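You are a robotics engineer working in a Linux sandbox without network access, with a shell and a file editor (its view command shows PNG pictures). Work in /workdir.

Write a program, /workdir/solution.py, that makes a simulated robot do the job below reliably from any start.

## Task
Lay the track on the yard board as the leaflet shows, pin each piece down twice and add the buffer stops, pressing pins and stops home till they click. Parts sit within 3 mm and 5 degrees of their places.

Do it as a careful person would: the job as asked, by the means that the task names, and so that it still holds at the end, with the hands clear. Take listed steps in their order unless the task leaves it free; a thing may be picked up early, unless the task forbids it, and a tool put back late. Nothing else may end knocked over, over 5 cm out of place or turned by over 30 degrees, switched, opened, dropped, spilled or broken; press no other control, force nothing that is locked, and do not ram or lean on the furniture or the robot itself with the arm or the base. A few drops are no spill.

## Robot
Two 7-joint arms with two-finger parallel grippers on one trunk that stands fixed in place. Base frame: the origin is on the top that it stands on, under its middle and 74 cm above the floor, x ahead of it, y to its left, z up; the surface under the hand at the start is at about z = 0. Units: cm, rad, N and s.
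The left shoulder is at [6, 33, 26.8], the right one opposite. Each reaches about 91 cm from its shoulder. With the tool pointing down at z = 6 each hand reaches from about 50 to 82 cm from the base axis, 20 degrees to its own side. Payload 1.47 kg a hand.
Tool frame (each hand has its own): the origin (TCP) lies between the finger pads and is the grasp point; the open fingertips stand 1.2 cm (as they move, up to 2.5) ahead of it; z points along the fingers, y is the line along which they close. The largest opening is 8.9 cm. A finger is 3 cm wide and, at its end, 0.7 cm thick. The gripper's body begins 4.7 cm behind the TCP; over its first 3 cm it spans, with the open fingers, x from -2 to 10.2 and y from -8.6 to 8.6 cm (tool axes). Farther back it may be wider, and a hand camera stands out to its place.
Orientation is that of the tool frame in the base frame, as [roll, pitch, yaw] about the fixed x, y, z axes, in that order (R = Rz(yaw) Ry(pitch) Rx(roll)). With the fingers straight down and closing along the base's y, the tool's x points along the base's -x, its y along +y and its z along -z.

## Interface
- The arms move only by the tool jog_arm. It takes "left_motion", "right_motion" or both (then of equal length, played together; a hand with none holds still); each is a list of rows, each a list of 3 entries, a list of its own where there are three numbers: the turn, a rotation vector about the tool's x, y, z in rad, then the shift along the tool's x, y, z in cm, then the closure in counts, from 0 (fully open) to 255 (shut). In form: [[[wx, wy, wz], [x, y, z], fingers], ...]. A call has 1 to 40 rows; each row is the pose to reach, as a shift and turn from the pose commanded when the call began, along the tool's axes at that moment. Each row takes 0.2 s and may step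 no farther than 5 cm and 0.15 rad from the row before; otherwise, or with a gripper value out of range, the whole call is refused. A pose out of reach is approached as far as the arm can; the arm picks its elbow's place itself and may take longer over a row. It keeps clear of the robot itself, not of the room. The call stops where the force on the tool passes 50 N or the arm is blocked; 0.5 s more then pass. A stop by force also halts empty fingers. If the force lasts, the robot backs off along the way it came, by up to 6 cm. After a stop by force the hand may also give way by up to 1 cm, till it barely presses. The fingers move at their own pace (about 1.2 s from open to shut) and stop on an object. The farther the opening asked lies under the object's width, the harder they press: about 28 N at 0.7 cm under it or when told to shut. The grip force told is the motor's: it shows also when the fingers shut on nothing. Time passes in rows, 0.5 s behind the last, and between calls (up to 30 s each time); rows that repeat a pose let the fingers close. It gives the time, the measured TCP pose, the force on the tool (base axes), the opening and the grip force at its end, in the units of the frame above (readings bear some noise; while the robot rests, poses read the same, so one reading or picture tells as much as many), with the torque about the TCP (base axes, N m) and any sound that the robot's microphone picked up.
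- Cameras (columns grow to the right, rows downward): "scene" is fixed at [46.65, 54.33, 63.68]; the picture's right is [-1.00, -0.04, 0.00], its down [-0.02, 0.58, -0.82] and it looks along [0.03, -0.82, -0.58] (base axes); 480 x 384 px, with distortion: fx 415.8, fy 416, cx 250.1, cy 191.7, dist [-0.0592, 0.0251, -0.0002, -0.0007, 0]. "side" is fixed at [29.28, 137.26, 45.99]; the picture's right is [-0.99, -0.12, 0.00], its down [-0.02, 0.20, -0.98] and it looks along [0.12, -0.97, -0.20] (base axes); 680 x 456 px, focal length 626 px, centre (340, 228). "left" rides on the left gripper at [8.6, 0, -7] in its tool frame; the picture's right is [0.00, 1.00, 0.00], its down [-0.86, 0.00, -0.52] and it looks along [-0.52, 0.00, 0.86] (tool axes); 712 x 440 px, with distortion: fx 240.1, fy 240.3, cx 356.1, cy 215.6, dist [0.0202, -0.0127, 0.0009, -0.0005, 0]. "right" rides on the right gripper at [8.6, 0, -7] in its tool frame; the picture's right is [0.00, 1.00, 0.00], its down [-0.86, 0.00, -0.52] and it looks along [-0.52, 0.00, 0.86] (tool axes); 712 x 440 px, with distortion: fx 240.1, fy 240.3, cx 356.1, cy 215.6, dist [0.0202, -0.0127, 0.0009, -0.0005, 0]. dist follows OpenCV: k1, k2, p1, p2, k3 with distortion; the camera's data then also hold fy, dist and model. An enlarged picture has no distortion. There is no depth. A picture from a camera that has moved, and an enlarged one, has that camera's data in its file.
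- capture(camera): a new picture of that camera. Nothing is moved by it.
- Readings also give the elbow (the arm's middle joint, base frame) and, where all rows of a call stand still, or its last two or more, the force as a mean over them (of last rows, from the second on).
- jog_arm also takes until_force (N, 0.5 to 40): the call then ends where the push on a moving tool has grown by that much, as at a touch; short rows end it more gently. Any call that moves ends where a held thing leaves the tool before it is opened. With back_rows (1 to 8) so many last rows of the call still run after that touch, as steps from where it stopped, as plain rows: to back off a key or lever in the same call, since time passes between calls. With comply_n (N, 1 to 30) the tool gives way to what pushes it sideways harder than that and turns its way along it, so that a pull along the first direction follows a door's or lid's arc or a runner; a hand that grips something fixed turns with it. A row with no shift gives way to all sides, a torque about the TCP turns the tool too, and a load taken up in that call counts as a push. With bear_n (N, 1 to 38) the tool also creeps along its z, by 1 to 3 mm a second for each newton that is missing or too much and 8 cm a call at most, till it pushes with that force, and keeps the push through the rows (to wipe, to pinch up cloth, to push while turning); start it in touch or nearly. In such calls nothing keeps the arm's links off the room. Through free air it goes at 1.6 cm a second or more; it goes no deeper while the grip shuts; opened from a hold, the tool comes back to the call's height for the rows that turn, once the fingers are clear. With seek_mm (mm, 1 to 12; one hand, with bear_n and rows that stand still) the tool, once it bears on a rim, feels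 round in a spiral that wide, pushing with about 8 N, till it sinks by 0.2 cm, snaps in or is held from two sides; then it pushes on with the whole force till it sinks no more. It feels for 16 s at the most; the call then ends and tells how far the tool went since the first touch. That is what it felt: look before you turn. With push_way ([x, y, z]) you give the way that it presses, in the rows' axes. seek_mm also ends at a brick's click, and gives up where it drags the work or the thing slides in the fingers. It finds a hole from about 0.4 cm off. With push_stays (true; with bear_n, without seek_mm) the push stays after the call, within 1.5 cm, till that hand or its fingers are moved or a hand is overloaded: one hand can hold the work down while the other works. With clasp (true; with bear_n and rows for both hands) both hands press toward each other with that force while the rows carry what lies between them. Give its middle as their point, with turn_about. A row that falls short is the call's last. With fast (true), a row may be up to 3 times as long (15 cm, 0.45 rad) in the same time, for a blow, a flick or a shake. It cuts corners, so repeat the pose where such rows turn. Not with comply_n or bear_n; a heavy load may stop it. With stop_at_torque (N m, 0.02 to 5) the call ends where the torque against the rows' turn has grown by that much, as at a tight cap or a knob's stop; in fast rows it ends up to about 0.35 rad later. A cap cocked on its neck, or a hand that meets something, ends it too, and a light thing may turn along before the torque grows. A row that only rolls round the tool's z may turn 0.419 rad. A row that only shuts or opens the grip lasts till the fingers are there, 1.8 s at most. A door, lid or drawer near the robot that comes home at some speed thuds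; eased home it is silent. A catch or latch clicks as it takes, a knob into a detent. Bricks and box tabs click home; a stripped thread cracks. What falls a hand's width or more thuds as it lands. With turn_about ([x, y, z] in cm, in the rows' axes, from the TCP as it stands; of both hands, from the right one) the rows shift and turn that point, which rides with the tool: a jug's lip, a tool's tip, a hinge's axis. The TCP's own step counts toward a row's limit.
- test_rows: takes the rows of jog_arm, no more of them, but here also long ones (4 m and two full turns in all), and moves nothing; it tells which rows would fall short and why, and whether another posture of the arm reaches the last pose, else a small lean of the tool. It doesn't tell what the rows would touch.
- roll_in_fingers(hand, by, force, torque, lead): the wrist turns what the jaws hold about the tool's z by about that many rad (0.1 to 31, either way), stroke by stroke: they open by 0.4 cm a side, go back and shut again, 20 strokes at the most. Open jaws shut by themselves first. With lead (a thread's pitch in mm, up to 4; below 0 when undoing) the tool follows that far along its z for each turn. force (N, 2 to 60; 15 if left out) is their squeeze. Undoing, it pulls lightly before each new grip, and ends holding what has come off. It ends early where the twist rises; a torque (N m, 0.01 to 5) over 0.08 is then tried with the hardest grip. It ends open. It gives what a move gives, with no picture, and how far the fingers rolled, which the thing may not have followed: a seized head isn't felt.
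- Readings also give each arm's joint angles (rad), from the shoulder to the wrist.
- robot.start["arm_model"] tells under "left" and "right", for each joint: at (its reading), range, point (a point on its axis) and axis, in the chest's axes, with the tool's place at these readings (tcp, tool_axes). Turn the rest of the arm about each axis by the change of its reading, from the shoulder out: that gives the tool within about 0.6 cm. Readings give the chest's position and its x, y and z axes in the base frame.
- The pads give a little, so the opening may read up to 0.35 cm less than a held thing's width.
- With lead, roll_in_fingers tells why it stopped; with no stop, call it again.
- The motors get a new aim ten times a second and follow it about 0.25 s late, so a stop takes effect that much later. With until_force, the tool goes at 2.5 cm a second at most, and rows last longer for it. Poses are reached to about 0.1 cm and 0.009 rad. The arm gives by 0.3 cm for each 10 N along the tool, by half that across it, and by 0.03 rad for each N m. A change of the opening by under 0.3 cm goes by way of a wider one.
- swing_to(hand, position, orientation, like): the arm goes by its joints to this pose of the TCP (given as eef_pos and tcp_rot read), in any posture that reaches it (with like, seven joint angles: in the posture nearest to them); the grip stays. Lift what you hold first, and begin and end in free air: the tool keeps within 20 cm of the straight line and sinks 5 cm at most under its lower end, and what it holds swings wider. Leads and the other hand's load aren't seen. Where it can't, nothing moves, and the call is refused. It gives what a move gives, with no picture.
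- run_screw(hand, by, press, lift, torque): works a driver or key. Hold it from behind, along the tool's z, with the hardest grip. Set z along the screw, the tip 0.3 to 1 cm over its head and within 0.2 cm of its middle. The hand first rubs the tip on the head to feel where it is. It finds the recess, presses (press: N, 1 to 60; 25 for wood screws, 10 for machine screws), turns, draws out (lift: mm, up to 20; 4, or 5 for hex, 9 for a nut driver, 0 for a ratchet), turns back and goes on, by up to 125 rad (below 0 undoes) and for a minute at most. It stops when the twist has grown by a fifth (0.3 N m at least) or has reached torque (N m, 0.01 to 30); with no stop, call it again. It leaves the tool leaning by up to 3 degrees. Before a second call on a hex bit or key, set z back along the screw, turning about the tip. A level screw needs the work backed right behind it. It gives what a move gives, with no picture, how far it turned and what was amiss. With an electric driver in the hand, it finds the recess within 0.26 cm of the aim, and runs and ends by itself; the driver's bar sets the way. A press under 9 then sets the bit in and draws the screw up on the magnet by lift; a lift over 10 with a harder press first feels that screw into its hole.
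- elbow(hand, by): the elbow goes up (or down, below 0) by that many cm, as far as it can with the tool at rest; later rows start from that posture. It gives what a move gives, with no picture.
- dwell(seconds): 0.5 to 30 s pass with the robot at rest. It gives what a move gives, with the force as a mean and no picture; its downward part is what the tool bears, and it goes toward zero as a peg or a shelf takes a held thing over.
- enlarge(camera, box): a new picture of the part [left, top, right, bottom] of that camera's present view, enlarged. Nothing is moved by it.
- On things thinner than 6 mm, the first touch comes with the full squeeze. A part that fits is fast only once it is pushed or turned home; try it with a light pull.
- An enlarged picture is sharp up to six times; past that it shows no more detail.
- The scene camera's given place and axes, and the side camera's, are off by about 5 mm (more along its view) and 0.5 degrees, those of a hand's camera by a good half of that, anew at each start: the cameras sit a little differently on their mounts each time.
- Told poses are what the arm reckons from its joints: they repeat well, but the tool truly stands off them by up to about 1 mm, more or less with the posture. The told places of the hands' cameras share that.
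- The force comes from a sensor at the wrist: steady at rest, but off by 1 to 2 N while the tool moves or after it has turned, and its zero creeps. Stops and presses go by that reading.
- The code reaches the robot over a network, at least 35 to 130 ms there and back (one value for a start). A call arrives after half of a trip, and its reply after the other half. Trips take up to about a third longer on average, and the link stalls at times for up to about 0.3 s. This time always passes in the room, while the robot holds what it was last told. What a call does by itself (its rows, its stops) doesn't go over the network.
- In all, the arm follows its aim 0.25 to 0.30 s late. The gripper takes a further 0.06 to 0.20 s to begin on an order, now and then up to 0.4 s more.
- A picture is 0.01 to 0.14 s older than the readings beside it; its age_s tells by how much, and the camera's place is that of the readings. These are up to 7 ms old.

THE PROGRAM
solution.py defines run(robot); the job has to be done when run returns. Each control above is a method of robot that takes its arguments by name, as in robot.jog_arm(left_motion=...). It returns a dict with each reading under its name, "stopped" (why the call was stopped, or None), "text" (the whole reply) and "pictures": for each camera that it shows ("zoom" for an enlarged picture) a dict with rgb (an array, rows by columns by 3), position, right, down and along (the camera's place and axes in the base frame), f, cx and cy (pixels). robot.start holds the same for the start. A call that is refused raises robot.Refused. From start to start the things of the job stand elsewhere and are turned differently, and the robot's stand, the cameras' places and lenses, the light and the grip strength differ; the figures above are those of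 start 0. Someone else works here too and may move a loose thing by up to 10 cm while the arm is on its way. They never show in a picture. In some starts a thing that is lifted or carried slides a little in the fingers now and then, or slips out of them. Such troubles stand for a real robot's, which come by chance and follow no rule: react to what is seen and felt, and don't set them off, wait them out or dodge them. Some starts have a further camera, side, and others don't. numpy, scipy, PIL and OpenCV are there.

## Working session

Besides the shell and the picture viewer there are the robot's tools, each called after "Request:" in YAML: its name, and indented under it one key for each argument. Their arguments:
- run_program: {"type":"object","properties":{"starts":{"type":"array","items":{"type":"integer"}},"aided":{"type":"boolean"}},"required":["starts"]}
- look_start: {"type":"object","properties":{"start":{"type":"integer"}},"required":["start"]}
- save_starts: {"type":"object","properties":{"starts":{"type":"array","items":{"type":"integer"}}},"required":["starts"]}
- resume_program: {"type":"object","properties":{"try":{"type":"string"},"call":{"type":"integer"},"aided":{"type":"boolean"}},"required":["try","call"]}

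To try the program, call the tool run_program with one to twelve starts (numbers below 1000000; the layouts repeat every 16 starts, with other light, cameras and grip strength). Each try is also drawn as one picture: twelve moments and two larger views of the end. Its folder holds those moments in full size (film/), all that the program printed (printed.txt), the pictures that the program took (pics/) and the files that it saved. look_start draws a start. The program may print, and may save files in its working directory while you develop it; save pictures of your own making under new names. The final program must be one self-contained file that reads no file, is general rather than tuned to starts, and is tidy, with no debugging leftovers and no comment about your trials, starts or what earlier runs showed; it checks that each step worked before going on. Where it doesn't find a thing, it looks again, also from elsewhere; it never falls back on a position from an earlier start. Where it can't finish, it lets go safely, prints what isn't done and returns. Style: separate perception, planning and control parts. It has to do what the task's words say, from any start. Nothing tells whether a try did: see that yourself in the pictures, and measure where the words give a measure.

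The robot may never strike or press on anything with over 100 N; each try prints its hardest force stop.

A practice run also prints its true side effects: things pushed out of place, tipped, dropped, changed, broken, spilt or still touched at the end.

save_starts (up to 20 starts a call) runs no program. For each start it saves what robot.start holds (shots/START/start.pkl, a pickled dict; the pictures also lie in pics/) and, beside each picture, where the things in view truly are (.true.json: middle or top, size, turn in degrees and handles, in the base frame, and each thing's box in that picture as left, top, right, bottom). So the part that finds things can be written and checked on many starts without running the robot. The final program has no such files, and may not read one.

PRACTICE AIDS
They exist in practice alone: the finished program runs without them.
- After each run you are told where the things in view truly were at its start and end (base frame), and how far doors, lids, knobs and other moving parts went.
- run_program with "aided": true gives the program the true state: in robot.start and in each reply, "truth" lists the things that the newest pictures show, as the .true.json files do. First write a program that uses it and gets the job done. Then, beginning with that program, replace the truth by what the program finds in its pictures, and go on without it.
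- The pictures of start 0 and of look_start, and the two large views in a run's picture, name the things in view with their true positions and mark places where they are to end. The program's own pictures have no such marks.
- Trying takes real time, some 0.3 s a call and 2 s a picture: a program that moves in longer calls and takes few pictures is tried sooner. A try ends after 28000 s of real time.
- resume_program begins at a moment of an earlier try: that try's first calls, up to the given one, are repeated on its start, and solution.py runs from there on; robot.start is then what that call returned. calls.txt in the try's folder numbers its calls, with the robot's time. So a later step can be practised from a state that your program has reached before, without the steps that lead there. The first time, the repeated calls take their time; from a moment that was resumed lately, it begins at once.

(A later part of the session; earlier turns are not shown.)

```bash
cd /workdir && cat src/e0_hand.py src/f_job.py
```

```text
# ======================================================================================
# Control
# ======================================================================================

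class Link:
    """The line to the robot, which keeps the newest readings and counts the clicks that it hears."""

    def __init__(self, robot):
        self.robot = robot
        self.readings = dict(robot.start)
        self.clicks = 0

    def call(self, name, **arguments):
        try:
            reply = getattr(self.robot, name)(**arguments)
        except self.robot.Refused as refusal:
            raise Refusal(f"{name} was refused: {refusal}") from None
        self.readings.update(reply)
        heard = " ".join(line for line in reply["text"].splitlines() if line.startswith("heard"))
        self.clicks += "snap" in heard or "click" in heard
        return reply


class Hand:
    """One arm with its gripper and its camera."""

    def __init__(self, link, side):
        start = link.robot.start
        self.link, self.side, self.other = link, side, None
        self.load, self.held_width = None, 0.0
        self.planner = Planner(ArmModel(start, side))
        self.lens = View(start["pictures"][side])
        self.mount, self.reading_offsets = TOLD_MOUNT, []
        self.aim = self.tool
        self.asked_opening = self.opening

    def reading(self, name):
        return np.array(self.link.readings[f"{self.side}_{name}"], float)

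    @property
    def tool(self):
        return pose(self.reading("eef_pos"), Rotation.from_euler("xyz", self.reading("tcp_rot")).as_matrix())

    @property
    def posture(self):
        return self.reading("joint angles")

    @property
    def opening(self):
        return float(self.reading("grip_width"))

    @property
    def force(self):
        return self.reading("force")

    @property
    def is_free(self):
        return self.load is None

    def spheres(self):
        centres, radii = arm_spheres(self.planner.model, self.posture, self.opening)
        return centres[0], radii

    def look(self, point=None, radius=None):
        """A view with the arm at rest: the whole picture, or enlarged to show that radius round a point."""
        for _ in range(3):
            before, picture = self.tool, self.picture(point, radius)
            self.refresh_pose(camera_frame(picture) @ inv(TOLD_MOUNT))
            if pose_gap(before, self.tool)[0] < 0.15:
                break
        return View(picture, self.tool, self.mount, self.opening)

    def picture(self, point, radius):
        if point is None:
            return self.link.call("capture", camera=self.side)["pictures"][self.side]
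        lens = self.lens
        lens.frame = self.tool @ self.mount
        size = np.array([lens.width, lens.height])
        half = size * np.clip(radius * lens.scale(point) / lens.height, 1 / 12, 0.49)
        middle = np.clip(lens.project(point), half, size - half)
        box = [int(round(edge)) for edge in (*(middle - half), *(middle + half))]
        return self.link.call("enlarge", camera=self.side, box=box)["pictures"]["zoom"]

    def refresh_pose(self, told):
        """Take the tool's pose from a picture's data, which are newer than the readings but have their own zero."""
        self.reading_offsets.append(self.tool[:3, 3] - told[:3, 3])
        self.link.readings[f"{self.side}_eef_pos"] = told[:3, 3] + np.median(self.reading_offsets, axis=0)
        self.link.readings[f"{self.side}_tcp_rot"] = Rotation.from_matrix(told[:3, :3]).as_euler("xyz")

    def move(self, *targets, step=3.0, wait=0, **options):
        """Go through the poses in straight lines, step cm a row, and stand still for wait more rows."""
        counts = int(round(255 * np.clip(1 - self.asked_opening / FULL_OPENING, 0, 1)))
        rows, last = [], self.aim
        for target in targets or [self.aim]:
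            length, angle = pose_gap(last, target)
            count = int(max(1, np.ceil(length / step), np.ceil(angle / 0.12)))
            change = inv(last) @ target
            for share in np.arange(1, count + 1) / count:
                row = inv(self.aim) @ last @ pose(share * change[:3, 3], rot(share * rotvec(change[:3, :3])))
                rows.append([rotvec(row[:3, :3]).tolist(), row[:3, 3].tolist(), counts])
            last = target
        reply = self.link.call("jog_arm", **{self.side + "_motion": rows + rows[-1:] * wait}, **options)
        fell_short = "out of reach" in reply["text"]
        self.aim = self.tool if reply["stopped"] or fell_short else last
        self.check_grip()
        if fell_short or (reply["stopped"] and not options):
            raise Trouble(f"the {self.side} hand did not get there: {reply['stopped'] or 'out of reach'}")
        return reply

    def grip(self, opening):
        self.asked_opening = opening
        self.move(wait=1)
        return self.opening

    def settle(self, *targets):
        """Go through the poses, and at the last take out what the joints' play leaves over."""
        if pose_gap(self.aim, targets[-1])[0] > 0.01:
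            self.move(*targets)
        points = [fingertip(self.opening) * EZ] if self.load is None else self.load.corners()
        for _ in range(2):
            error = inv(self.tool) @ targets[-1]
            if norm((apply(error, points) - points) * (1, 1, 0.5)).max() < 0.07:
                break
            self.move(self.aim @ nudge(0.8 * np.r_[error[:3, 3], rotvec(error[:3, :3])]))

    def shift(self, *offsets, **options):
        """Move by these offsets from the present aim, one after the other."""
        return self.move(*(pose(offset) @ self.aim for offset in offsets), **options)

    def lower(self, depth, step=0.2, force=4.0):
        """Go down that far or until the hand meets something, and tell whether it did."""
        return bool(self.shift(-depth * EZ, step=max(step, depth / 38), until_force=force)["stopped"])

    def press(self, force):
        """Push straight down until that force is met, then let up; tell how far the tool sank."""
        top = self.tool[2, 3]
        self.shift((1.5 + force / 6) * self.planner.model.pressing_way(self.posture), step=0.25, until_force=force)
        return top - self.tool[2, 3]

    def bear_down(self, force):
        """From a touch, aim so much deeper that the yielding arm keeps pressing with about that force."""
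        way, wanted = self.planner.model.pressing_way(self.posture), self.force[2] + force
        for _ in range(3):
            self.shift(way * min((wanted - self.force[2]) / 20, 1.0), step=0.25, wait=2)

    def rise(self):
        """Go straight up until the fingers and what they hold are over everything on the table."""
        height = CARRY_HEIGHT - lowest_point(self.aim, self.opening, self.load)
        if height > 0.2:
            self.shift(min(height, 1.5) * EZ / 2, min(height, 1.5) * EZ, height * EZ, step=1.6)

    def check_grip(self):
        """Make sure that the fingers still hold their load."""
        if self.load is not None and self.opening < max(0.5 * self.held_width, self.held_width - 0.95):
            lost, self.load = self.load.moved(self.tool), None
            with contextlib.suppress(Trouble):
                self.grip(self.held_width + 1.5)
            raise Trouble(f"the {self.side} hand lost the {lost.kind}", lost.middle)

    def take(self, part, grasp):
        """Shut the fingers on a part, which they centre between them; its pose is then kept in the tool frame."""
        width = self.grip(0)
        if abs(width - grasp.width) > (0.55 * grasp.width if grasp.name in ("needle", "move") else 0.45):
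            self.grip(max(grasp.opening, width + 0.5))
            raise Trouble(f"the {self.side} hand missed the {part.kind}")
        error = inv(self.tool) @ grasp.tool
        kept = nudge(np.r_[error[:3, 3] * (1, 0, 1), rotvec(error[:3, :3]) * EY])
        self.load, self.held_width = part.moved(kept @ inv(grasp.tool)), width

    def let_go(self, room=1.2):
        """Open the fingers, and return the part as it was left."""
        part, self.load = self.load.moved(self.tool), None
        self.grip(self.opening + room)
        return part

    def strains(self, chains, opening=None):
        """How hard each chain of poses is for the arm; infinite where it cannot follow it."""
        strains = np.full(len(chains), np.inf)
        for strain, number, _ in self.planner.options(chains, self.posture, opening or self.opening)[::-1]:
            strains[number] = strain
        return strains

    def efforts(self, grasps, relief):
        """What each grasp would cost this hand in all; infinite where it has no room or no reach."""
        efforts = np.array([grasp.cost + tightness(grasp, relief) for grasp in grasps], float)
        fit = np.flatnonzero(np.isfinite(efforts))
        if len(fit):
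            efforts[fit] += self.strains([approach(grasps[k].tool, grasps[k].opening) for k in fit], grasps[0].opening)
        return efforts

    def travel(self, chains, costs=None, may_ask_room=True):
        """Swing to the first pose of the best of these chains of poses, and return that chain's number."""
        options = self.planner.options(chains, self.posture, self.opening)
        if costs is not None:
            options = sorted((one for one in options if np.isfinite(costs[one[1]])), key=lambda one: one[0] + costs[one[1]])
        for tries in (2, 12):
            for _, number, goal in options[:tries]:
                if self.planner.clearance(goal, self.opening, self.other.spheres())[0] > 0.3 and self.get_to(goal):
                    return number
            if options and may_ask_room and self.other.is_free:
                self.other.make_room()
        raise Trouble(f"the {self.side} arm finds no clear way")

    def get_to(self, goal):
        """Swing to that posture, planning anew wherever the arm ends a leg in another posture than was asked.

        Tells whether it got there.
        """
        load, route = None if self.load is None else self.load.corners(), []
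        with contextlib.suppress(Refusal):
            for _ in range(10):
                route = route or self.planner.route(self.posture, goal, self.opening, self.other.spheres(), load)
                if not route:
                    break
                self.swing(route[0])
                if len(route) == 1:
                    return True
                route = route[1:] if np.abs(self.posture - route[0]).max() < 0.08 else []
        return False

    def make_room(self):
        """Get out of the other arm's way; if that one shuts this one in, it goes to its own side first."""
        try:
            self.go_aside()
        except Trouble:
            self.other.go_aside()
            self.go_aside()

    def go_aside(self):
        place = self.planner.model.shoulder * LEVEL + ((32, 2, 20) if self.side == "left" else (48, -14, 20))
        if norm(self.tool[:3, 3] - place) > 1:
            self.travel([[pose(place, pointing_down(yaw))] for yaw in compass(8)], may_ask_room=False)

    def claim(self, point, radius):
        """Have the other arm leave the space over that spot."""
        centres, radii = self.other.spheres()
        if self.other.is_free and (norm((centres - point)[:, :2]) - radii)[4:].min() < radius:
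            self.other.make_room()

    def swing(self, posture):
        target = self.planner.model.forward(posture)[0][0]
        reply = self.link.call("swing_to", hand=self.side, position=target[:3, 3].tolist(), like=posture.tolist(),
                               orientation=Rotation.from_matrix(target[:3, :3]).as_euler("xyz").tolist())
        self.aim = self.tool if reply["stopped"] else target
        self.check_grip()
        if reply["stopped"]:
            raise Trouble(f"the {self.side} arm's swing ended early: {reply['stopped']}")


# ======================================================================================
# The job
# ======================================================================================

FEELING_FORCE, PRESSING_FORCE = 12, 22
TRIES_PER_STEP = 16
SETBACKS = (Trouble, ValueError, IndexError, cv2.error)


class Job:
    """Works through the leaflet's steps, and repeats each until it is seen or heard to be done."""

    def __init__(self, robot):
        self.link = Link(robot)
        self.left, self.right = Hand(self.link, "left"), Hand(self.link, "right")
        self.left.other, self.right.other = self.right, self.left
        self.scout = Scout(self.left, self.right)
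        self.handler, self.scene = Handler(self.scout), self.scout.scene
        self.tries = collections.Counter()

    def work(self):
        self.scout.get_bearings(self.link.robot.start["pictures"])
        while self.scene.open_steps():
            step = self.scene.open_steps()[0]
            self.tries[step] += 1
            if self.tries[step] > TRIES_PER_STEP:
                raise Trouble(f"the {step.kind} does not go into its place")
            try:
                self.attempt(step)
                if not self.scene.open_steps():
                    self.review()
            except SETBACKS as setback:
                self.recover(getattr(setback, "spot", None))
                if self.tries[step] % 4 == 0:
                    self.stand_clear()

    def attempt(self, step):
        {"pin": self.pin_down, "stop": self.add_stop}.get(step.kind, self.lay_piece)(step)

    def recover(self, spot=None):
        """After a setback: get both hands up and empty, and look over the spot where things may have changed."""
        for hand in (self.right, self.left):
            with contextlib.suppress(*SETBACKS):
                hand.rise()
        for hand in (self.right, self.left):
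            with contextlib.suppress(*SETBACKS):
                if hand.load is not None:
                    self.handler.put_down(hand)
            with contextlib.suppress(*SETBACKS):
                hand.rise()
        if spot is not None:
            with contextlib.suppress(*SETBACKS):
                self.scout.survey(spot)

    def review(self):
        """Look over the finished board; a step that no longer shows as done is opened again."""
        for along in (-18, 0, 18):
            self.scout.observe(Sight(apply(self.scene.board, (along, 0, 3)), 11, bearing(self.scene.board[:3, 0])))

    def stand_clear(self):
        self.recover()
        for hand in (self.left, self.right):
            with contextlib.suppress(*SETBACKS):
                hand.make_room()

    def hand_for(self, chains):
        """The right hand, unless the left one follows one of these chains of poses far more easily."""
        return self.left if self.left.strains(chains, 1.2).min() + 4 < self.right.strains(chains, 1.2).min() else self.right

    def lay_piece(self, step):
        scene, hand = self.scene, self.right
        self.scout.measure_place(step)
        goal = scene.goal(step)
        if neighbours(goal, scene.small_parts(), 0.5):
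            return self.handler.clear_round(goal, 0.5)
        piece = self.scout.inspect(min(self.scout.find(step.kind), key=lambda part: norm(part.middle - goal.middle)))
        if ring_error(piece, goal) > 0.2:
            way = self.handler.plan(piece, piece_grasps(piece), [hand], goal)
            if not way.grasps:
                hemmed_in = not self.handler.plan(piece, piece_grasps(piece), [hand]).grasps
                return self.handler.clear_round(piece if hemmed_in else goal, 3.5)
            self.handler.pick(way)
            piece = self.scout.inspect(self.set_piece(hand, goal))
        if ring_error(piece, goal) <= 0.2:
            scene.forget(piece)
            scene.done.append(step)

    def set_piece(self, hand, goal):
        """Bring the held piece down between the shoulders of its road, end to end with the track before it."""
        places = places_of(goal)
        tools = [place @ inv(hand.load.frame) for place in places]
        relief = self.handler.relief()
        place = places[hand.travel([approach(tool, hand.opening, hand.load) for tool in tools],
                                   [min(tightness(Grasp("fit", tool, hand.opening, hand.opening + 0.7, 0), relief), 50)
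                                    for tool in tools])]
        ahead = 0.25 * goal.frame[:3, 0]
        for height in (1.6, 0.45):
            held = hand.load.moved(hand.tool)
            views = [hand.look(ring, 2) for ring in apply(held.frame, rings_of(held.kind))]
            hand.load = find_held_piece(views, held).moved(inv(hand.tool))
            target = pose(ahead + height * EZ) @ place @ inv(hand.load.frame)
            over = raised(target, hand.aim[2, 3] - target[2, 3])
            if hand.move(over, target, step=0.35, until_force=5)["stopped"]:
                raise Trouble(f"the {goal.kind} meets something over its place")
        hand.settle(pose(-ahead) @ target)
        hand.lower(0.6, step=0.12)
        piece = hand.let_go(0.8)
        self.scene.loose.append(piece)
        hand.rise()
        return piece

    def pin_down(self, step):
        """Put a pin into that hole. One that lies in the way is used first, and one that stands in it is pressed."""
        scene = self.scene
        goal = scene.goal(step)
        near = neighbours(goal, scene.small_parts(), 1.8)[:1]
        if near and near[0].kind != "pin":
            return self.handler.clear_round(goal, 1.8)
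        if near and top_grasps(near[0]) and norm((near[0].middle - goal.middle)[:2]) < 0.4 and self.tries[step] % 3:
            self.press_home(goal, HEAD_HALF)
            scene.forget(near[0])
        else:
            held = Part("pin", pose((fingertip(2 * HEAD_RADIUS) - HEAD_GRIP) * EZ))
            hand = self.hand_for(pinning_chains(held, apply(goal.frame, HEAD_HALF * EZ)))
            self.handler.fetch_pin(near or self.scout.find("pin"), hand)
            if hand.is_free:
                return
            if not self.insert_pin(hand, goal):
                self.press_home(goal, HEAD_HALF)
        scene.done.append(step)

    def insert_pin(self, hand, goal):
        """Feel the held pin through its ring into the hole, press it and let go; tell whether it clicked."""
        def shows_slid():
            held = hand.load.moved(hand.tool)
            return abs(pin_slide(hand.look(held.middle, 2), held.frame)) > 0.2

        over_hole = apply(goal.frame, HEAD_HALF * EZ)
        chains = pinning_chains(hand.load, over_hole)
        _, over, tool = chains[hand.travel(chains)]
        may_have_slid = shows_slid()
        ring = find_ring(hand.look(over_hole, 1.6), over_hole, 0.6)
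        if ring is None:
            raise Trouble("the ring is not over its hole", over_hole)
        self.scene.follow(over_hole, (over_hole + ring) / 2)
        way = [pose(ring - over_hole) @ over]
        if may_have_slid:
            hand.move(way.pop())
            if shows_slid():
                raise Trouble("the pin has slid in the fingers")
        for offset in search_offsets(tool[:3, 0], 0.27):
            hand.settle(*way, pose(ring - over_hole + offset + 0.4 * EZ) @ tool)
            if not hand.lower(0.4 + 0.6, step=0.14, force=3.5) or hand.tool[2, 3] < tool[2, 3] - 0.4:
                return self.push_in(hand, pose((ring - over_hole) / 2 + offset - RING_HEIGHT * EZ) @ tool, 0.2)
            way = [raised(hand.aim, 0.6)]
        raise Trouble("the needle does not find the ring")

    def push_in(self, hand, tool, spacing):
        """Press at spots round this pose, in which the load touches the board, until it sinks; then let go of it.

        Tells whether it clicked.
        """
        clicks = self.link.clicks
        for offset in search_offsets(tool[:3, 0], spacing):
            hand.move(pose(offset + 0.3 * EZ) @ tool)
            hand.press(3)
            if hand.press(FEELING_FORCE) > 0.17 or self.link.clicks > clicks:
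                if self.link.clicks == clicks:
                    hand.press(PRESSING_FORCE)
                hand.let_go()
                hand.rise()
                return self.link.clicks > clicks
            hand.shift(0.4 * EZ)
        raise Trouble(f"the {hand.load.kind} does not find its hole")

    def press_home(self, goal, top):
        """Press on a pin or a stop that stands in its place with shut fingertips, until it sits."""
        spot = goal.middle + top * EZ
        tools = [backed(pose(spot, pointing_down(yaw)), fingertip(0)) for yaw in compass(8)]
        chains = [approach(raised(tool, 0.7), 0) for tool in tools]
        hand = self.hand_for(chains)
        hand.claim(spot, 14)
        hand.grip(0)
        tool = tools[hand.travel(chains)]
        clicks = self.link.clicks
        hand.lower(hand.aim[2, 3] - tool[2, 3] + 0.2, step=0.15)
        hand.press(PRESSING_FORCE)
        seated = self.link.clicks > clicks or abs(hand.tool[2, 3] - tool[2, 3]) < 0.2
        hand.rise()
        if not seated:
            raise Trouble(f"the {goal.kind} does not go home", spot)

    def add_stop(self, step):
        scene, handler, hands = self.scene, self.handler, [self.right, self.left]
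        self.scout.measure_place(step)
        goal = scene.goal(step)

        def plan(stop):
            return handler.plan(stop, [grasp for grasp in stop_grasps(stop) if grasp.name == "fit"], hands, goal)

        if neighbours(goal, scene.loose, 0.5):
            return handler.clear_round(goal, 0.5)
        easiest = min(map(plan, self.scout.find("stop")), key=lambda way: way.cost)
        way = plan(self.scout.inspect(easiest.part, easiest.hand))
        if not way.grasps:
            return handler.move_aside(way.part)
        handler.pick(way)
        hand = way.hand
        tool = raised(goal.frame, PEG_LENGTH) @ inv(hand.load.frame)
        hand.claim(goal.middle, 14)
        hand.travel([approach(tool, hand.opening, hand.load)])
        held = hand.load.moved(hand.tool)
        if not shows(hand.look(held.middle, 3), held, 0.65):
            raise Trouble("the stop has slid in the fingers")
        if hand.lower(hand.aim[2, 3] - tool[2, 3] - 0.7, step=0.4, force=5):
            raise Trouble("the stop meets something over its socket")
        if not self.push_in(hand, tool, 0.25):
            self.press_home(goal, 0.35)
        scene.done.append(step)


def run(robot):
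    job = Job(robot)
    try:
        job.work()
    except SETBACKS as setback:
        print("Giving up:", setback)
    job.stand_clear()
    left_over = collections.Counter(step.kind for step in job.scene.open_steps())
    print("Not done: " + ", ".join(f"{count} x {kind}" for kind, count in left_over.items()) if left_over else "Done.")
```

```bash
cd /workdir && cat src/e2_handle.py src/d1_plan.py
```

```text
CORK_PULL = 12
Way = collections.namedtuple("Way", "cost part hand grasps efforts")


class Handler:
    """Picks up loose parts, passes them from hand to hand and sets them down."""

    def __init__(self, scout):
        self.scout, self.scene, self.left, self.right = scout, scout.scene, scout.left, scout.right
        self.pinning_hand = self.right
        self.tried, self.used_spots = [], []

    def relief(self, without=None):
        return Relief(self.scene.bench, self.scene.boxes(without))

    def failures(self, part):
        """The grasps that have failed where this part lies; None stands for a time when there was none to try."""
        return [grasp for place, grasp in self.tried if norm(place - part.middle) < 1.5]

    def plan(self, part, grasps, hands, goal=None):
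        """The cheapest way for one of the hands to take the part, and to bring it to the goal if there is one."""
        relief, failures, ways = self.relief(part), self.failures(part), []
        for hand in hands:
            efforts = hand.efforts(grasps, relief) + [6 * sum(alike(grasp, one) for one in failures) for grasp in grasps]
            if goal is not None:
                efforts += np.min([hand.efforts([grasp._replace(tool=place @ inv(part.frame) @ grasp.tool, cost=0,
                                                                opening=grasp.width + 0.7) for grasp in grasps], relief)
                                   for place in places_of(goal)], axis=0)
            best = [k for k in np.argsort(efforts)[:24] if np.isfinite(efforts[k])]
            ways.append(Way(efforts.min(initial=np.inf), part, hand, [grasps[k] for k in best], efforts[best]))
        return min(ways, key=lambda way: way.cost)

    def pick(self, way):
        """Go to a part, take it by the best grasp that the arm finds a way to, and lift it."""
        hand, part = way.hand, way.part
        self.tried.append((part.middle, way.grasps[0]))
        hand.claim(part.middle, 14)
        grasp = way.grasps[hand.travel([approach(grasp.tool, grasp.opening) for grasp in way.grasps], way.efforts)]
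        self.tried.pop()
        self.reach(hand, part, grasp)
        hand.take(part, grasp)
        self.scene.forget(part)
        inward = way_inward(part, self.scene.bench, self.relief()) if part.kind == "pin" else []
        if inward:
            hand.shift(*inward, step=1.6)
        hand.rise()
        self.tried = [(place, tried) for place, tried in self.tried if norm(place - part.middle) >= 1.5]

    def reach(self, hand, part, grasp):
        """From straight over the grasp, bring the open fingers down round the part."""
        is_first_try = not self.failures(part)
        self.tried.append((part.middle, grasp))
        hand.asked_opening = grasp.opening
        depth = max(part.corners()[:, 2].max() + 0.4 - lowest_point(grasp.tool, grasp.opening), 0.5)
        if hand.lower(hand.aim[2, 3] - grasp.tool[2, 3] - depth, step=0.5, force=6):
            raise Trouble(f"something is in the way over the {part.kind}", part.middle)
        hand.settle(raised(grasp.tool, depth))
        view = hand.look(part.middle, 12 if part.kind in ROADS else 3.5)
        if not shows(view, part, 0.5 if is_first_try else 0.15, self.scene.boxes(part)):
            raise Trouble(f"the {part.kind} has been moved", part.middle)
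        if hand.lower(depth):
            hand.shift(0.06 * EZ)
            if hand.tool[2, 3] > grasp.tool[2, 3] + 0.35:
                raise Trouble(f"the fingers do not get down round the {part.kind}", part.middle)

    def setting_choices(self, hand):
        """Tool poses at which to set the load down, with costs: a track piece near its place, others on a free spot."""
        scene, relief, load = self.scene, self.relief(), hand.load
        if load.kind in ROADS:
            goal = scene.goal(next(step for step in scene.open_steps() if step.kind == load.kind))
            return [pose(1.5 * goal.frame[:3, 0]) @ place @ inv(load.frame) for place in places_of(goal)], None
        shoulders = [one.planner.model.shoulder for one in (self.left, self.right)]
        spots = free_spots(scene, relief, 3.8, shoulders) or free_spots(scene, relief, 2.6, shoulders)
        tools, costs = setting_poses(load, hand.opening, spots, relief)
        parts = [load.moved(tool) for tool in tools]
        costs = np.add(costs, [3 * sum(norm(part.middle - spot) < 2 for spot in self.used_spots[-3:]) for part in parts])
        if load.kind == "pin":
            grasps = [needle_grasps(lying(part))[0] for part in parts]
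            costs += np.minimum(self.pinning_hand.other.strains([approach(one.tool, one.opening) for one in grasps]), 20)
        return tools, costs

    def put_down(self, hand):
        tools, costs = self.setting_choices(hand)
        tool = tools[hand.travel([approach(tool, hand.opening, hand.load) for tool in tools], costs)]
        if not hand.lower(hand.aim[2, 3] - tool[2, 3] - 1, step=0.4):
            hand.lower(1.05, step=0.12, force=3)
        part = hand.let_go()
        self.scene.loose.append(lying(part) if part.kind == "pin" else part)
        self.used_spots.append(part.middle)
        hand.rise()

    def move_aside(self, part, may_clear=True):
        """Bring a small part to a free spot; if it is hemmed in, move a neighbour of it instead."""
        grasps = head_grasps(part, self.relief(part)) if part.kind == "pin" else stop_grasps(part)
        way = self.plan(part, grasps, [self.left, self.right])
        if way.grasps:
            self.pick(way)
            self.put_down(way.hand)
        elif may_clear:
            self.clear_round(part, 3.5)
        else:
            self.tried.append((part.middle, None))
            raise Trouble(f"the fingers find no room at the {part.kind}")

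    def clear_round(self, part, gap):
        """Move aside one of the small parts that lie within that gap of this one."""
        near = neighbours(part, self.scene.small_parts(), gap)
        blocker = min(near, key=lambda other: len(self.failures(other)), default=None)
        if blocker is None:
            self.tried.append((part.middle, None))
            raise Trouble(f"no hand can get at the {part.kind}")
        self.move_aside(self.scout.inspect(blocker), may_clear=False)

    def plan_pin(self, pin):
        """The way to take a pin without setting it down again; it has no grasps if there is none."""
        if self.scene.in_cork(pin):
            return Way(26 + 3 * len(self.failures(pin)), pin, self.right, [], [])
        if top_grasps(pin):
            way = self.plan(pin, top_grasps(pin), [self.pinning_hand])
        else:
            way = self.plan(pin, needle_grasps(pin), [self.pinning_hand.other])
        return way if way.cost < 13 else way._replace(cost=20 + 3 * len(self.failures(pin)), grasps=[])

    def fetch_pin(self, pins, hand):
        """Work toward having one of the pins in that hand, needle down; an awkward one is first laid out."""
        self.pinning_hand = hand
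        easiest = min(map(self.plan_pin, pins), key=lambda way: way.cost)
        way = self.plan_pin(self.scout.inspect(easiest.part, easiest.hand))
        if self.scene.in_cork(way.part):
            self.pull_from_cork(way.part)
        elif not way.grasps:
            self.move_aside(way.part)
        else:
            self.pick(way)
            if way.hand is not hand:
                self.hand_over(way.hand, hand)

    def hand_over(self, giver, taker):
        """Pass the pin that one hand holds by its needle to the other, which takes it by its head."""
        offers, costs = offering_poses(giver.load, self.scene.bench, giver.side)
        taker.asked_opening = 2 * HEAD_RADIUS + 1.6
        costs = costs + taker.strains([taking_poses(offer @ giver.load.frame, offer) for offer in offers])
        giver.travel([[offer] for offer in offers], costs)
        pin = giver.load.moved(giver.tool)
        poses = taking_poses(pin.frame, giver.tool)
        taker.travel([poses])
        first_view = taker.look(pin.middle, 3)
        taker.move(poses[1], step=4.5)
        pin = find_held_pin([first_view, taker.look(pin.middle, 3)], pin)
        way_in, tool = taking_poses(pin.frame, giver.tool)[2:]
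        try:
            taker.settle(backed(way_in, 2), way_in)
            if taker.shift(tool[:3, 3] - way_in[:3, 3], step=0.35, until_force=4)["stopped"]:
                raise Trouble(f"the {taker.side} hand meets something as it takes the pin")
            taker.take(pin, Grasp("top", tool, 2 * HEAD_RADIUS, taker.asked_opening, 0))
            giver.let_go(1.8)
        finally:
            taker.move(backed(taker.aim, 5), step=1.5)
        giver.make_room()

    def pull_from_cork(self, pin):
        """Draw a pin out of the cork with the right hand while the left one holds the tray down, and lay it out."""
        left, right = self.left, self.right
        self.scout.survey(self.scene.tray[:3, 3])
        pin = self.scout.inspect(pin)
        way = self.plan(pin, top_grasps(pin, min(pin.middle[2] - CORK_TOP - 0.15, 2.0)), [right])
        holds, costs = holding_poses(self.scene, self.relief(), pin)
        self.tried.append((pin.middle, None))
        if not way.grasps or not holds:
            return self.clear_round(pin, 8)
        chains = [[backed(raised(hold, 2), 7), raised(hold, 2), hold] for hold in holds]
        clashes = np.array([[0 if hands_fit(hold, grasp) else np.inf for hold in holds] for grasp in way.grasps])
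        left.make_room()
        left.grip(0)
        right.grip(way.grasps[0].opening)
        best = right.travel([approach(grasp.tool, grasp.opening) for grasp in way.grasps],
                            way.efforts + (clashes + costs + left.strains(chains)).min(axis=1))
        chain = chains[left.travel(chains, costs + clashes[best], may_ask_room=False)]
        try:
            left.move(chain[1], step=1.5)
            if not left.lower(2.6) or left.tool[2, 3] > chain[2][2, 3] + 0.5:
                raise Trouble("the left hand does not find the tray", pin.middle)
            left.bear_down(26)
            self.reach(right, pin, way.grasps[best])
            self.tug(right, pin, way.grasps[best])
        finally:
            left.move(chain[1], chain[0], step=1.5)
        left.make_room()
        self.put_down(right)
        self.scout.survey(self.scene.tray[:3, 3])

    def tug(self, hand, pin, grasp):
        """Ease a pin out by a light, lasting pull. It creeps in the fingers too, so they take a new hold now and then."""
        low = hand.aim
        for _ in range(6):
            slack, pull = hand.force[2], 0
            hand.take(pin, grasp)
            for _ in range(24):
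                hand.shift(min((CORK_PULL - pull) / 25, 0.35) * EZ, step=0.1, wait=30 if pull > 2.5 else 2)
                pull, risen = slack - hand.force[2], hand.tool[2, 3] - low[2, 3]
                if risen > 2.6 and pull < 2.5:
                    self.scene.forget(pin)
                    return hand.rise()
                if risen > 1.1 and pull > 2.5:
                    break
            hand.shift(-pull / 25 * EZ, step=0.1)
            hand.let_go()
            hand.move(low, step=0.6, until_force=6)
        raise Trouble("the pin does not come out of the cork", pin.middle)


def hand_spheres(opening):
    """Coarse spheres (x, y, z, radius) round a hand and its camera, in the tool frame."""
    half = opening / 2
    spheres = [(8.8, 0, -7.3, 2.4), (6.8, 0, -11, 1.2), (4.5, 0, -15, 1.2), (-5.4, 0, -10.5, 2.6),
               (-5.4, 0, -13, 2.6), (0, 0, -17, 4.6), (0, 0, -21, 4.6)]
    for side in (-1, 1):
        spheres += [(0, side * (half + 0.4), 0.5, 2.0), (0, side * (half + 1), -2.0, 2.0),
                    (0, side * (3.5 + 0.7 * half), -5.5, 2.2), (0, side * 2.4, -8, 3.8), (0, side * 2.2, -12.5, 4.2)]
    return np.array(spheres)


def arm_spheres(model, postures, opening):
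    """Centres and radii of spheres round the upper arm, forearm, wrist and hand."""
    tools, points, axes = model.forward(postures)
    shoulder, upper, elbow, wrist = (points[:, j] for j in (1, 2, 3, 4))
    along = axes[:, 4] * np.sign(np.sum(axes[:, 4] * (wrist - elbow), axis=1, keepdims=True))
    forward = tools[:, :3, 2]
    hub = points[:, 6] + forward * np.sum((wrist - points[:, 6]) * forward, axis=1, keepdims=True)
    links = [(0.55 * shoulder + 0.45 * upper, 6.5), (0.25 * shoulder + 0.75 * upper, 6.5), (upper, 5.5),
             (elbow, 9.0), (wrist - 26 * along, 6.0), (wrist - 19 * along, 5.0), (wrist - 13 * along, 5.0),
             (wrist - 7 * along, 6.0), (wrist, 7.5), (hub, 5.0)]
    hand = hand_spheres(opening)
    centres = hand[:, :3] @ tools[:, :3, :3].transpose(0, 2, 1) + tools[:, None, :3, 3]
    return (np.concatenate([np.stack([centre for centre, _ in links], axis=1), centres], axis=1),
            np.concatenate([[radius for _, radius in links], hand[:, 3]]))


LINK_SPHERES = 10
CARRY_HEIGHT = 6.2
ROBOT_STAND = [Box(pose(), (-5, -5, 0), (5, 5, 9)), Box(pose(), (-11, -2.6, 9), (7.3, 2.6, 11)),
               Box(pose((0, 0, 11), rot(-20 * DEG * EY)), (-2.5, -2.5, 0), (2.5, 2.5, 80))]


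def room_behind(bench):
    """The leaflet and the wall; bench is the board's frame with y pointing toward the leaflet."""
    leaflet = bench @ pose((0, 10.5, 0), rot(-30 * DEG * EX))
    return [Box(leaflet, (-42, 0, 0), (42, 1, 31)), Box(bench, (-200, 50.5, 0), (200, 90, 200))]


def is_definite(postures):
    """With the upper arm upright its twist is not fixed by the tool's pose, and the robot takes it out."""
    return (np.abs(postures[..., 1]) > 0.06) | (np.abs(postures[..., 2]) < 0.15)


class Planner:
    """Chooses postures for one arm, and ways between them that keep clear of the room and the other arm."""

    def __init__(self, model):
        self.model = model
        self.room = list(ROBOT_STAND)
        self.columns = [model.shoulder, model.shoulder * (1, -1, 1)]

    def clearance(self, postures, opening, other=None):
        """The least gap to the room, the robot itself and the other arm's spheres, for each posture."""
        centres, radii = arm_spheres(self.model, postures, opening)
        gaps = distance_to(self.room, centres) - radii
        gaps[:, :LINK_SPHERES] = np.minimum(gaps, centres[..., 2] - radii - 6)[:, :LINK_SPHERES] - 1
        for column, first in zip(self.columns, (9, 0)):
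            offset = centres - column
            offset[..., 2] = np.maximum(offset[..., 2], 0)
            girth = np.interp(centres[..., 2], (12, 20), (6.5, 9.5))
            gaps[:, first:] = np.minimum(gaps, norm(offset) - girth - radii)[:, first:]
        least = gaps.min(axis=1)
        own = norm(centres[:, :7, None] - centres[:, None, LINK_SPHERES:]) - radii[:7, None] - radii[LINK_SPHERES:]
        least = np.minimum(least, own.min(axis=(1, 2)) + 1)
        if other is not None:
            apart = norm(centres[:, :, None] - other[0]) - radii[:, None] - other[1]
            least = np.minimum(least, apart.min(axis=(1, 2)))
        return least

    def options(self, chains, current, opening):
        """Ways to run through chains of tool poses: (strain, chain's number, first posture), the best first."""
        if not chains:
            return []
        seeds = [np.vstack([self.model.seeds(chain[0]), current]) for chain in chains]
        number = np.repeat(np.arange(len(chains)), len(seeds[0]))
        chains = np.array(chains)
        flanges = chains[..., :3, 3] - 24 * chains[..., :3, 2]
        near = (norm(flanges - self.model.shoulder).max(axis=1) < 80)[number]
        q, first, number, cost = np.vstack(seeds)[near], None, number[near], np.zeros(near.sum())
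        for step in range(chains.shape[1]):
            if not len(q):
                return []
            q, good = self.model.solve(chains[number, step], q)
            first = q if first is None else first
            margin, gap, dexterity = self.model.margin(q), self.clearance(q, opening), self.model.dexterity(q)
            good &= (margin > 0.03) & (np.abs(q[:, 6]) < self.model.high[6] - 0.12)
            good &= (np.abs(q - first).max(axis=1) < 2.2) & (gap > 0.3) & (dexterity > 0.07) & is_definite(first)
            strain = (8 * np.maximum(0, 0.4 - margin) + 0.5 * np.maximum(0, 3 - gap)
                      + 30 * np.maximum(0, 0.2 - dexterity) + 0.8 * np.abs(q[:, 2]) + 0.3 * np.abs(q[:, 4]))
            q, first, number, cost = q[good], first[good], number[good], np.maximum(cost, strain)[good]
        cost = cost + 0.2 * np.abs(first - current).max(axis=1)
        return [(cost[k], number[k], first[k]) for k in np.argsort(cost)]

    def route(self, start, goal, opening, other, load=None):
        """Postures to swing through, or None. The hand and its load (points in the tool frame) pass over the kit."""
        outline = hand_spheres(opening)
        if load is not None:
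            outline = np.vstack([outline, np.column_stack([load, np.zeros(len(load))])])

        def gaps(postures):
            rows = self.model.forward(postures)[0][:, 2]
            lowest = (rows[:, :3] @ outline[:, :3].T + rows[:, 3:] - outline[:, 3]).min(axis=1)
            return np.minimum(self.clearance(postures, opening, other), lowest - (CARRY_HEIGHT - 1.7))

        def is_clear(stops):
            legs = [np.linspace(a, b, 3 + int(np.abs(a - b).max() / 0.07)) for a, b in zip(stops, stops[1:])]
            path = np.vstack(legs)
            places = self.model.forward(path)[0][:, :3, 3]
            wanted = np.min([gap - 0.3 + 0.1 * norm(places - end) for gap, end in zip(gaps(ends), places[[0, -1]])], 0)
            return all(map(self.can_swing, legs)) and np.all(gaps(path) >= np.minimum(wanted, 1.0))

        ends = np.array([start, goal])
        for vias in self.detours(start, goal, straight=load is not None):
            if all(map(is_definite, vias)) and is_clear([start, *vias, goal]):
                return [*vias, goal]
        return None

    def detours(self, start, goal, straight):
        """Lists of postures to pass on the way, from the plainest to the most roundabout."""
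        def between(shares):
            seeds = start + np.outer(shares, goal - start)
            return seeds, self.model.forward(seeds)[0]

        first, last = between([0, 1])[1]
        if straight and pose_gap(first, last)[0] > 15:
            shares = np.linspace(0, 1, 2 + int(pose_gap(first, last)[0] / 15))[1:-1]
            seeds, targets = between(shares)
            for lift in (0, 2):
                targets[:, :3, 3] = first[:3, 3] + np.outer(shares, last[:3, 3] - first[:3, 3]) + lift * EZ
                vias, good = self.model.solve(targets, seeds)
                if good.all():
                    yield vias
        yield []
        roomy = self.model.shoulder * (1, 0.7, 0) + (38, 0, 0)
        for lift, draw in ((0, 0), (3, 0), (6, 0), (3, 0.4), (10, 0), (8, 0.4), (18, 0), (16, 0.5), (10, 1), (22, 1)):
            for shares in ([0.5], [0.0], [1.0], [0.25, 0.75], [0.0, 1.0], [0.0, 0.5, 1.0]):
                seeds, targets = between(shares)
                targets[:, :2, 3] += draw * (roomy - targets[:, :3, 3])[:, :2]
                targets[:, 2, 3] += lift
                vias, good = self.model.solve(targets, seeds)
                if good.all():
                    yield vias

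    def can_swing(self, leg):
        """Whether the tool keeps near enough to the straight line for a swing to be accepted."""
        places = self.model.forward(leg)[0][:, :3, 3]
        line = np.linspace(places[0], places[-1], len(places))
        return norm(places - line).max() < 16 and places[:, 2].min() > line[:, 2].min() - 3.5


# What a pair of views is to show: that radius round a point. The two eyes stand apart along the bearing
# "across" if one is given, and look from straight above or slantwise from a side (a level unit vector).
Sight = collections.namedtuple("Sight", "point radius across side", defaults=(None, np.zeros(3)))


def stereo_poses(point, distance, mount, yaw, lean):
    """Two tool poses side by side, from which the camera has the point above its fingers in the picture."""
    rig, axes, poses = rot(lean) @ rot(yaw * EZ), pointing_down(0, 14 * DEG), []
    for way in unit([(0, -0.27, 1), (0, 0.27, 1)]) @ rig.T:
        tool = pose(point + distance * way - rig @ axes @ mount[:3, 3], rig @ axes)
        poses.append(pose(way / way[2] * max(0, CARRY_HEIGHT - 1.2 - lowest_point(tool, 3))) @ tool)
    return poses


def sight_gap(point, eye, boxes):
    """How near the line of sight passes to any of the boxes."""
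    lengths = np.geomspace(1.2, norm(eye - point), 24)
    return distance_to(boxes, point + np.outer(lengths, unit(eye - point))).min()


def stereo_choices(sight, mount, room, nearby, lean):
    """Pairs of poses that give the sight, leaning off it by that angle, past the room and nearby things; and their costs."""
    distance, pairs, costs = np.interp(sight.radius, (5, 10, 19, 20), (20, 24, 36, 42)), [], []
    for way in compass(8 if lean else 1):
        slant = lean * heading(way) + 25 * DEG * np.cross(EZ, sight.side)
        for yaw in compass(8 if lean else 16):
            pair = stereo_poses(sight.point, distance, mount, (sight.across or 0) + np.pi / 2 + yaw, slant)
            eyes = [apply(tool, mount[:3, 3]) for tool in pair]
            if min(sight_gap(sight.point, eye, room) for eye in eyes) > 2:
                hidden = max(0, 1.3 - min(sight_gap(sight.point, eye, nearby) for eye in eyes))
                pairs.append(pair)
                costs.append(8 * hidden + 5 * lean + (0 if sight.across is None else 5 * abs(np.sin(yaw))))
    return pairs, costs
```

```bash
cd /workdir && cat lg tb; grep -n '^!!\|STEP' runs/034_start65/log.txt | cut -c1-200 | tail -50
```

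```text
#!/bin/bash
# lg RUN_START [lo hi] : log without calls, or with calls between lo and hi
f=runs/${1/_/_start}/log.txt
if [ -z "$2" ]; then grep -v '^#' $f | cut -c1-${W:-330}; else awk -v a=$2 -v b=$3 '/^# /{n=$2} n>=a && n<=b' $f | cut -c1-${W:-230}; fi
#!/usr/bin/env python3
import sys,glob,re,os
for d in sorted(glob.glob('runs/%s_start%s'%(sys.argv[1],sys.argv[2] if len(sys.argv)>2 else '*'))):
    out=[];n=0
    for l in open(d+'/log.txt'):
        if l.startswith('# '): n=l.split()[1]
        if l.startswith('!!'): out.append(l[3:].strip().replace('the ','')[:int(os.environ.get('W',60))])
        elif re.match('> (move_aside|press_home|pull_from|clear_round)',l): out.append(n+' '+re.sub(r'(\.\d)\d',r'\1',l[2:].strip().replace('move_aside  ','mv:').replace('pin',''))[:34])
    print('==',d[5:],len(out),'; '.join(out[:int(os.environ.get('N',12))]))
436:STEP 7 call 287
450:!! 294 pick the pin has been moved
460:STEP 7 call 300
487:!! 319 find_held_pin the pin does not sit well in the fingers
498:STEP 7 call 327
547:STEP 8 call 364
598:STEP 9 call 403
625:STEP 9 call 421
676:STEP 10 call 460
704:STEP 10 call 479
754:STEP 11 call 517
782:STEP 11 call 536
830:STEP 12 call 572
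857:STEP 12 call 590
904:STEP 13 call 625
951:STEP 14 call 660
977:STEP 14 call 677
1025:STEP 15 call 713
1062:STEP 16 call 739
1089:!! 744 observe the right arm finds no clear way
1091:STEP 16 call 744
1117:!! 748 observe the right arm finds no clear way
1119:STEP 16 call 748
1145:!! 752 observe the right arm finds no clear way
1147:STEP 16 call 752
1173:!! 756 observe the right arm finds no clear way
1178:STEP 16 call 757
1204:!! 761 observe the right arm finds no clear way
1206:STEP 16 call 761
1232:!! 765 observe the right arm finds no clear way
1234:STEP 16 call 765
1260:!! 769 observe the right arm finds no clear way
1262:STEP 16 call 769
1288:!! 773 observe the right arm finds no clear way
1293:STEP 16 call 774
1319:!! 778 observe the right arm finds no clear way
1321:STEP 16 call 778
1347:!! 782 observe the right arm finds no clear way
1349:STEP 16 call 782
1375:!! 786 observe the right arm finds no clear way
1377:STEP 16 call 786
1403:!! 790 observe the right arm finds no clear way
1408:STEP 16 call 791
1434:!! 795 observe the right arm finds no clear way
1436:STEP 16 call 795
1462:!! 799 observe the right arm finds no clear way
1464:STEP 16 call 799
1490:!! 803 observe the right arm finds no clear way
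1492:STEP 16 call 803
1518:!! 807 observe the right arm finds no clear way
```

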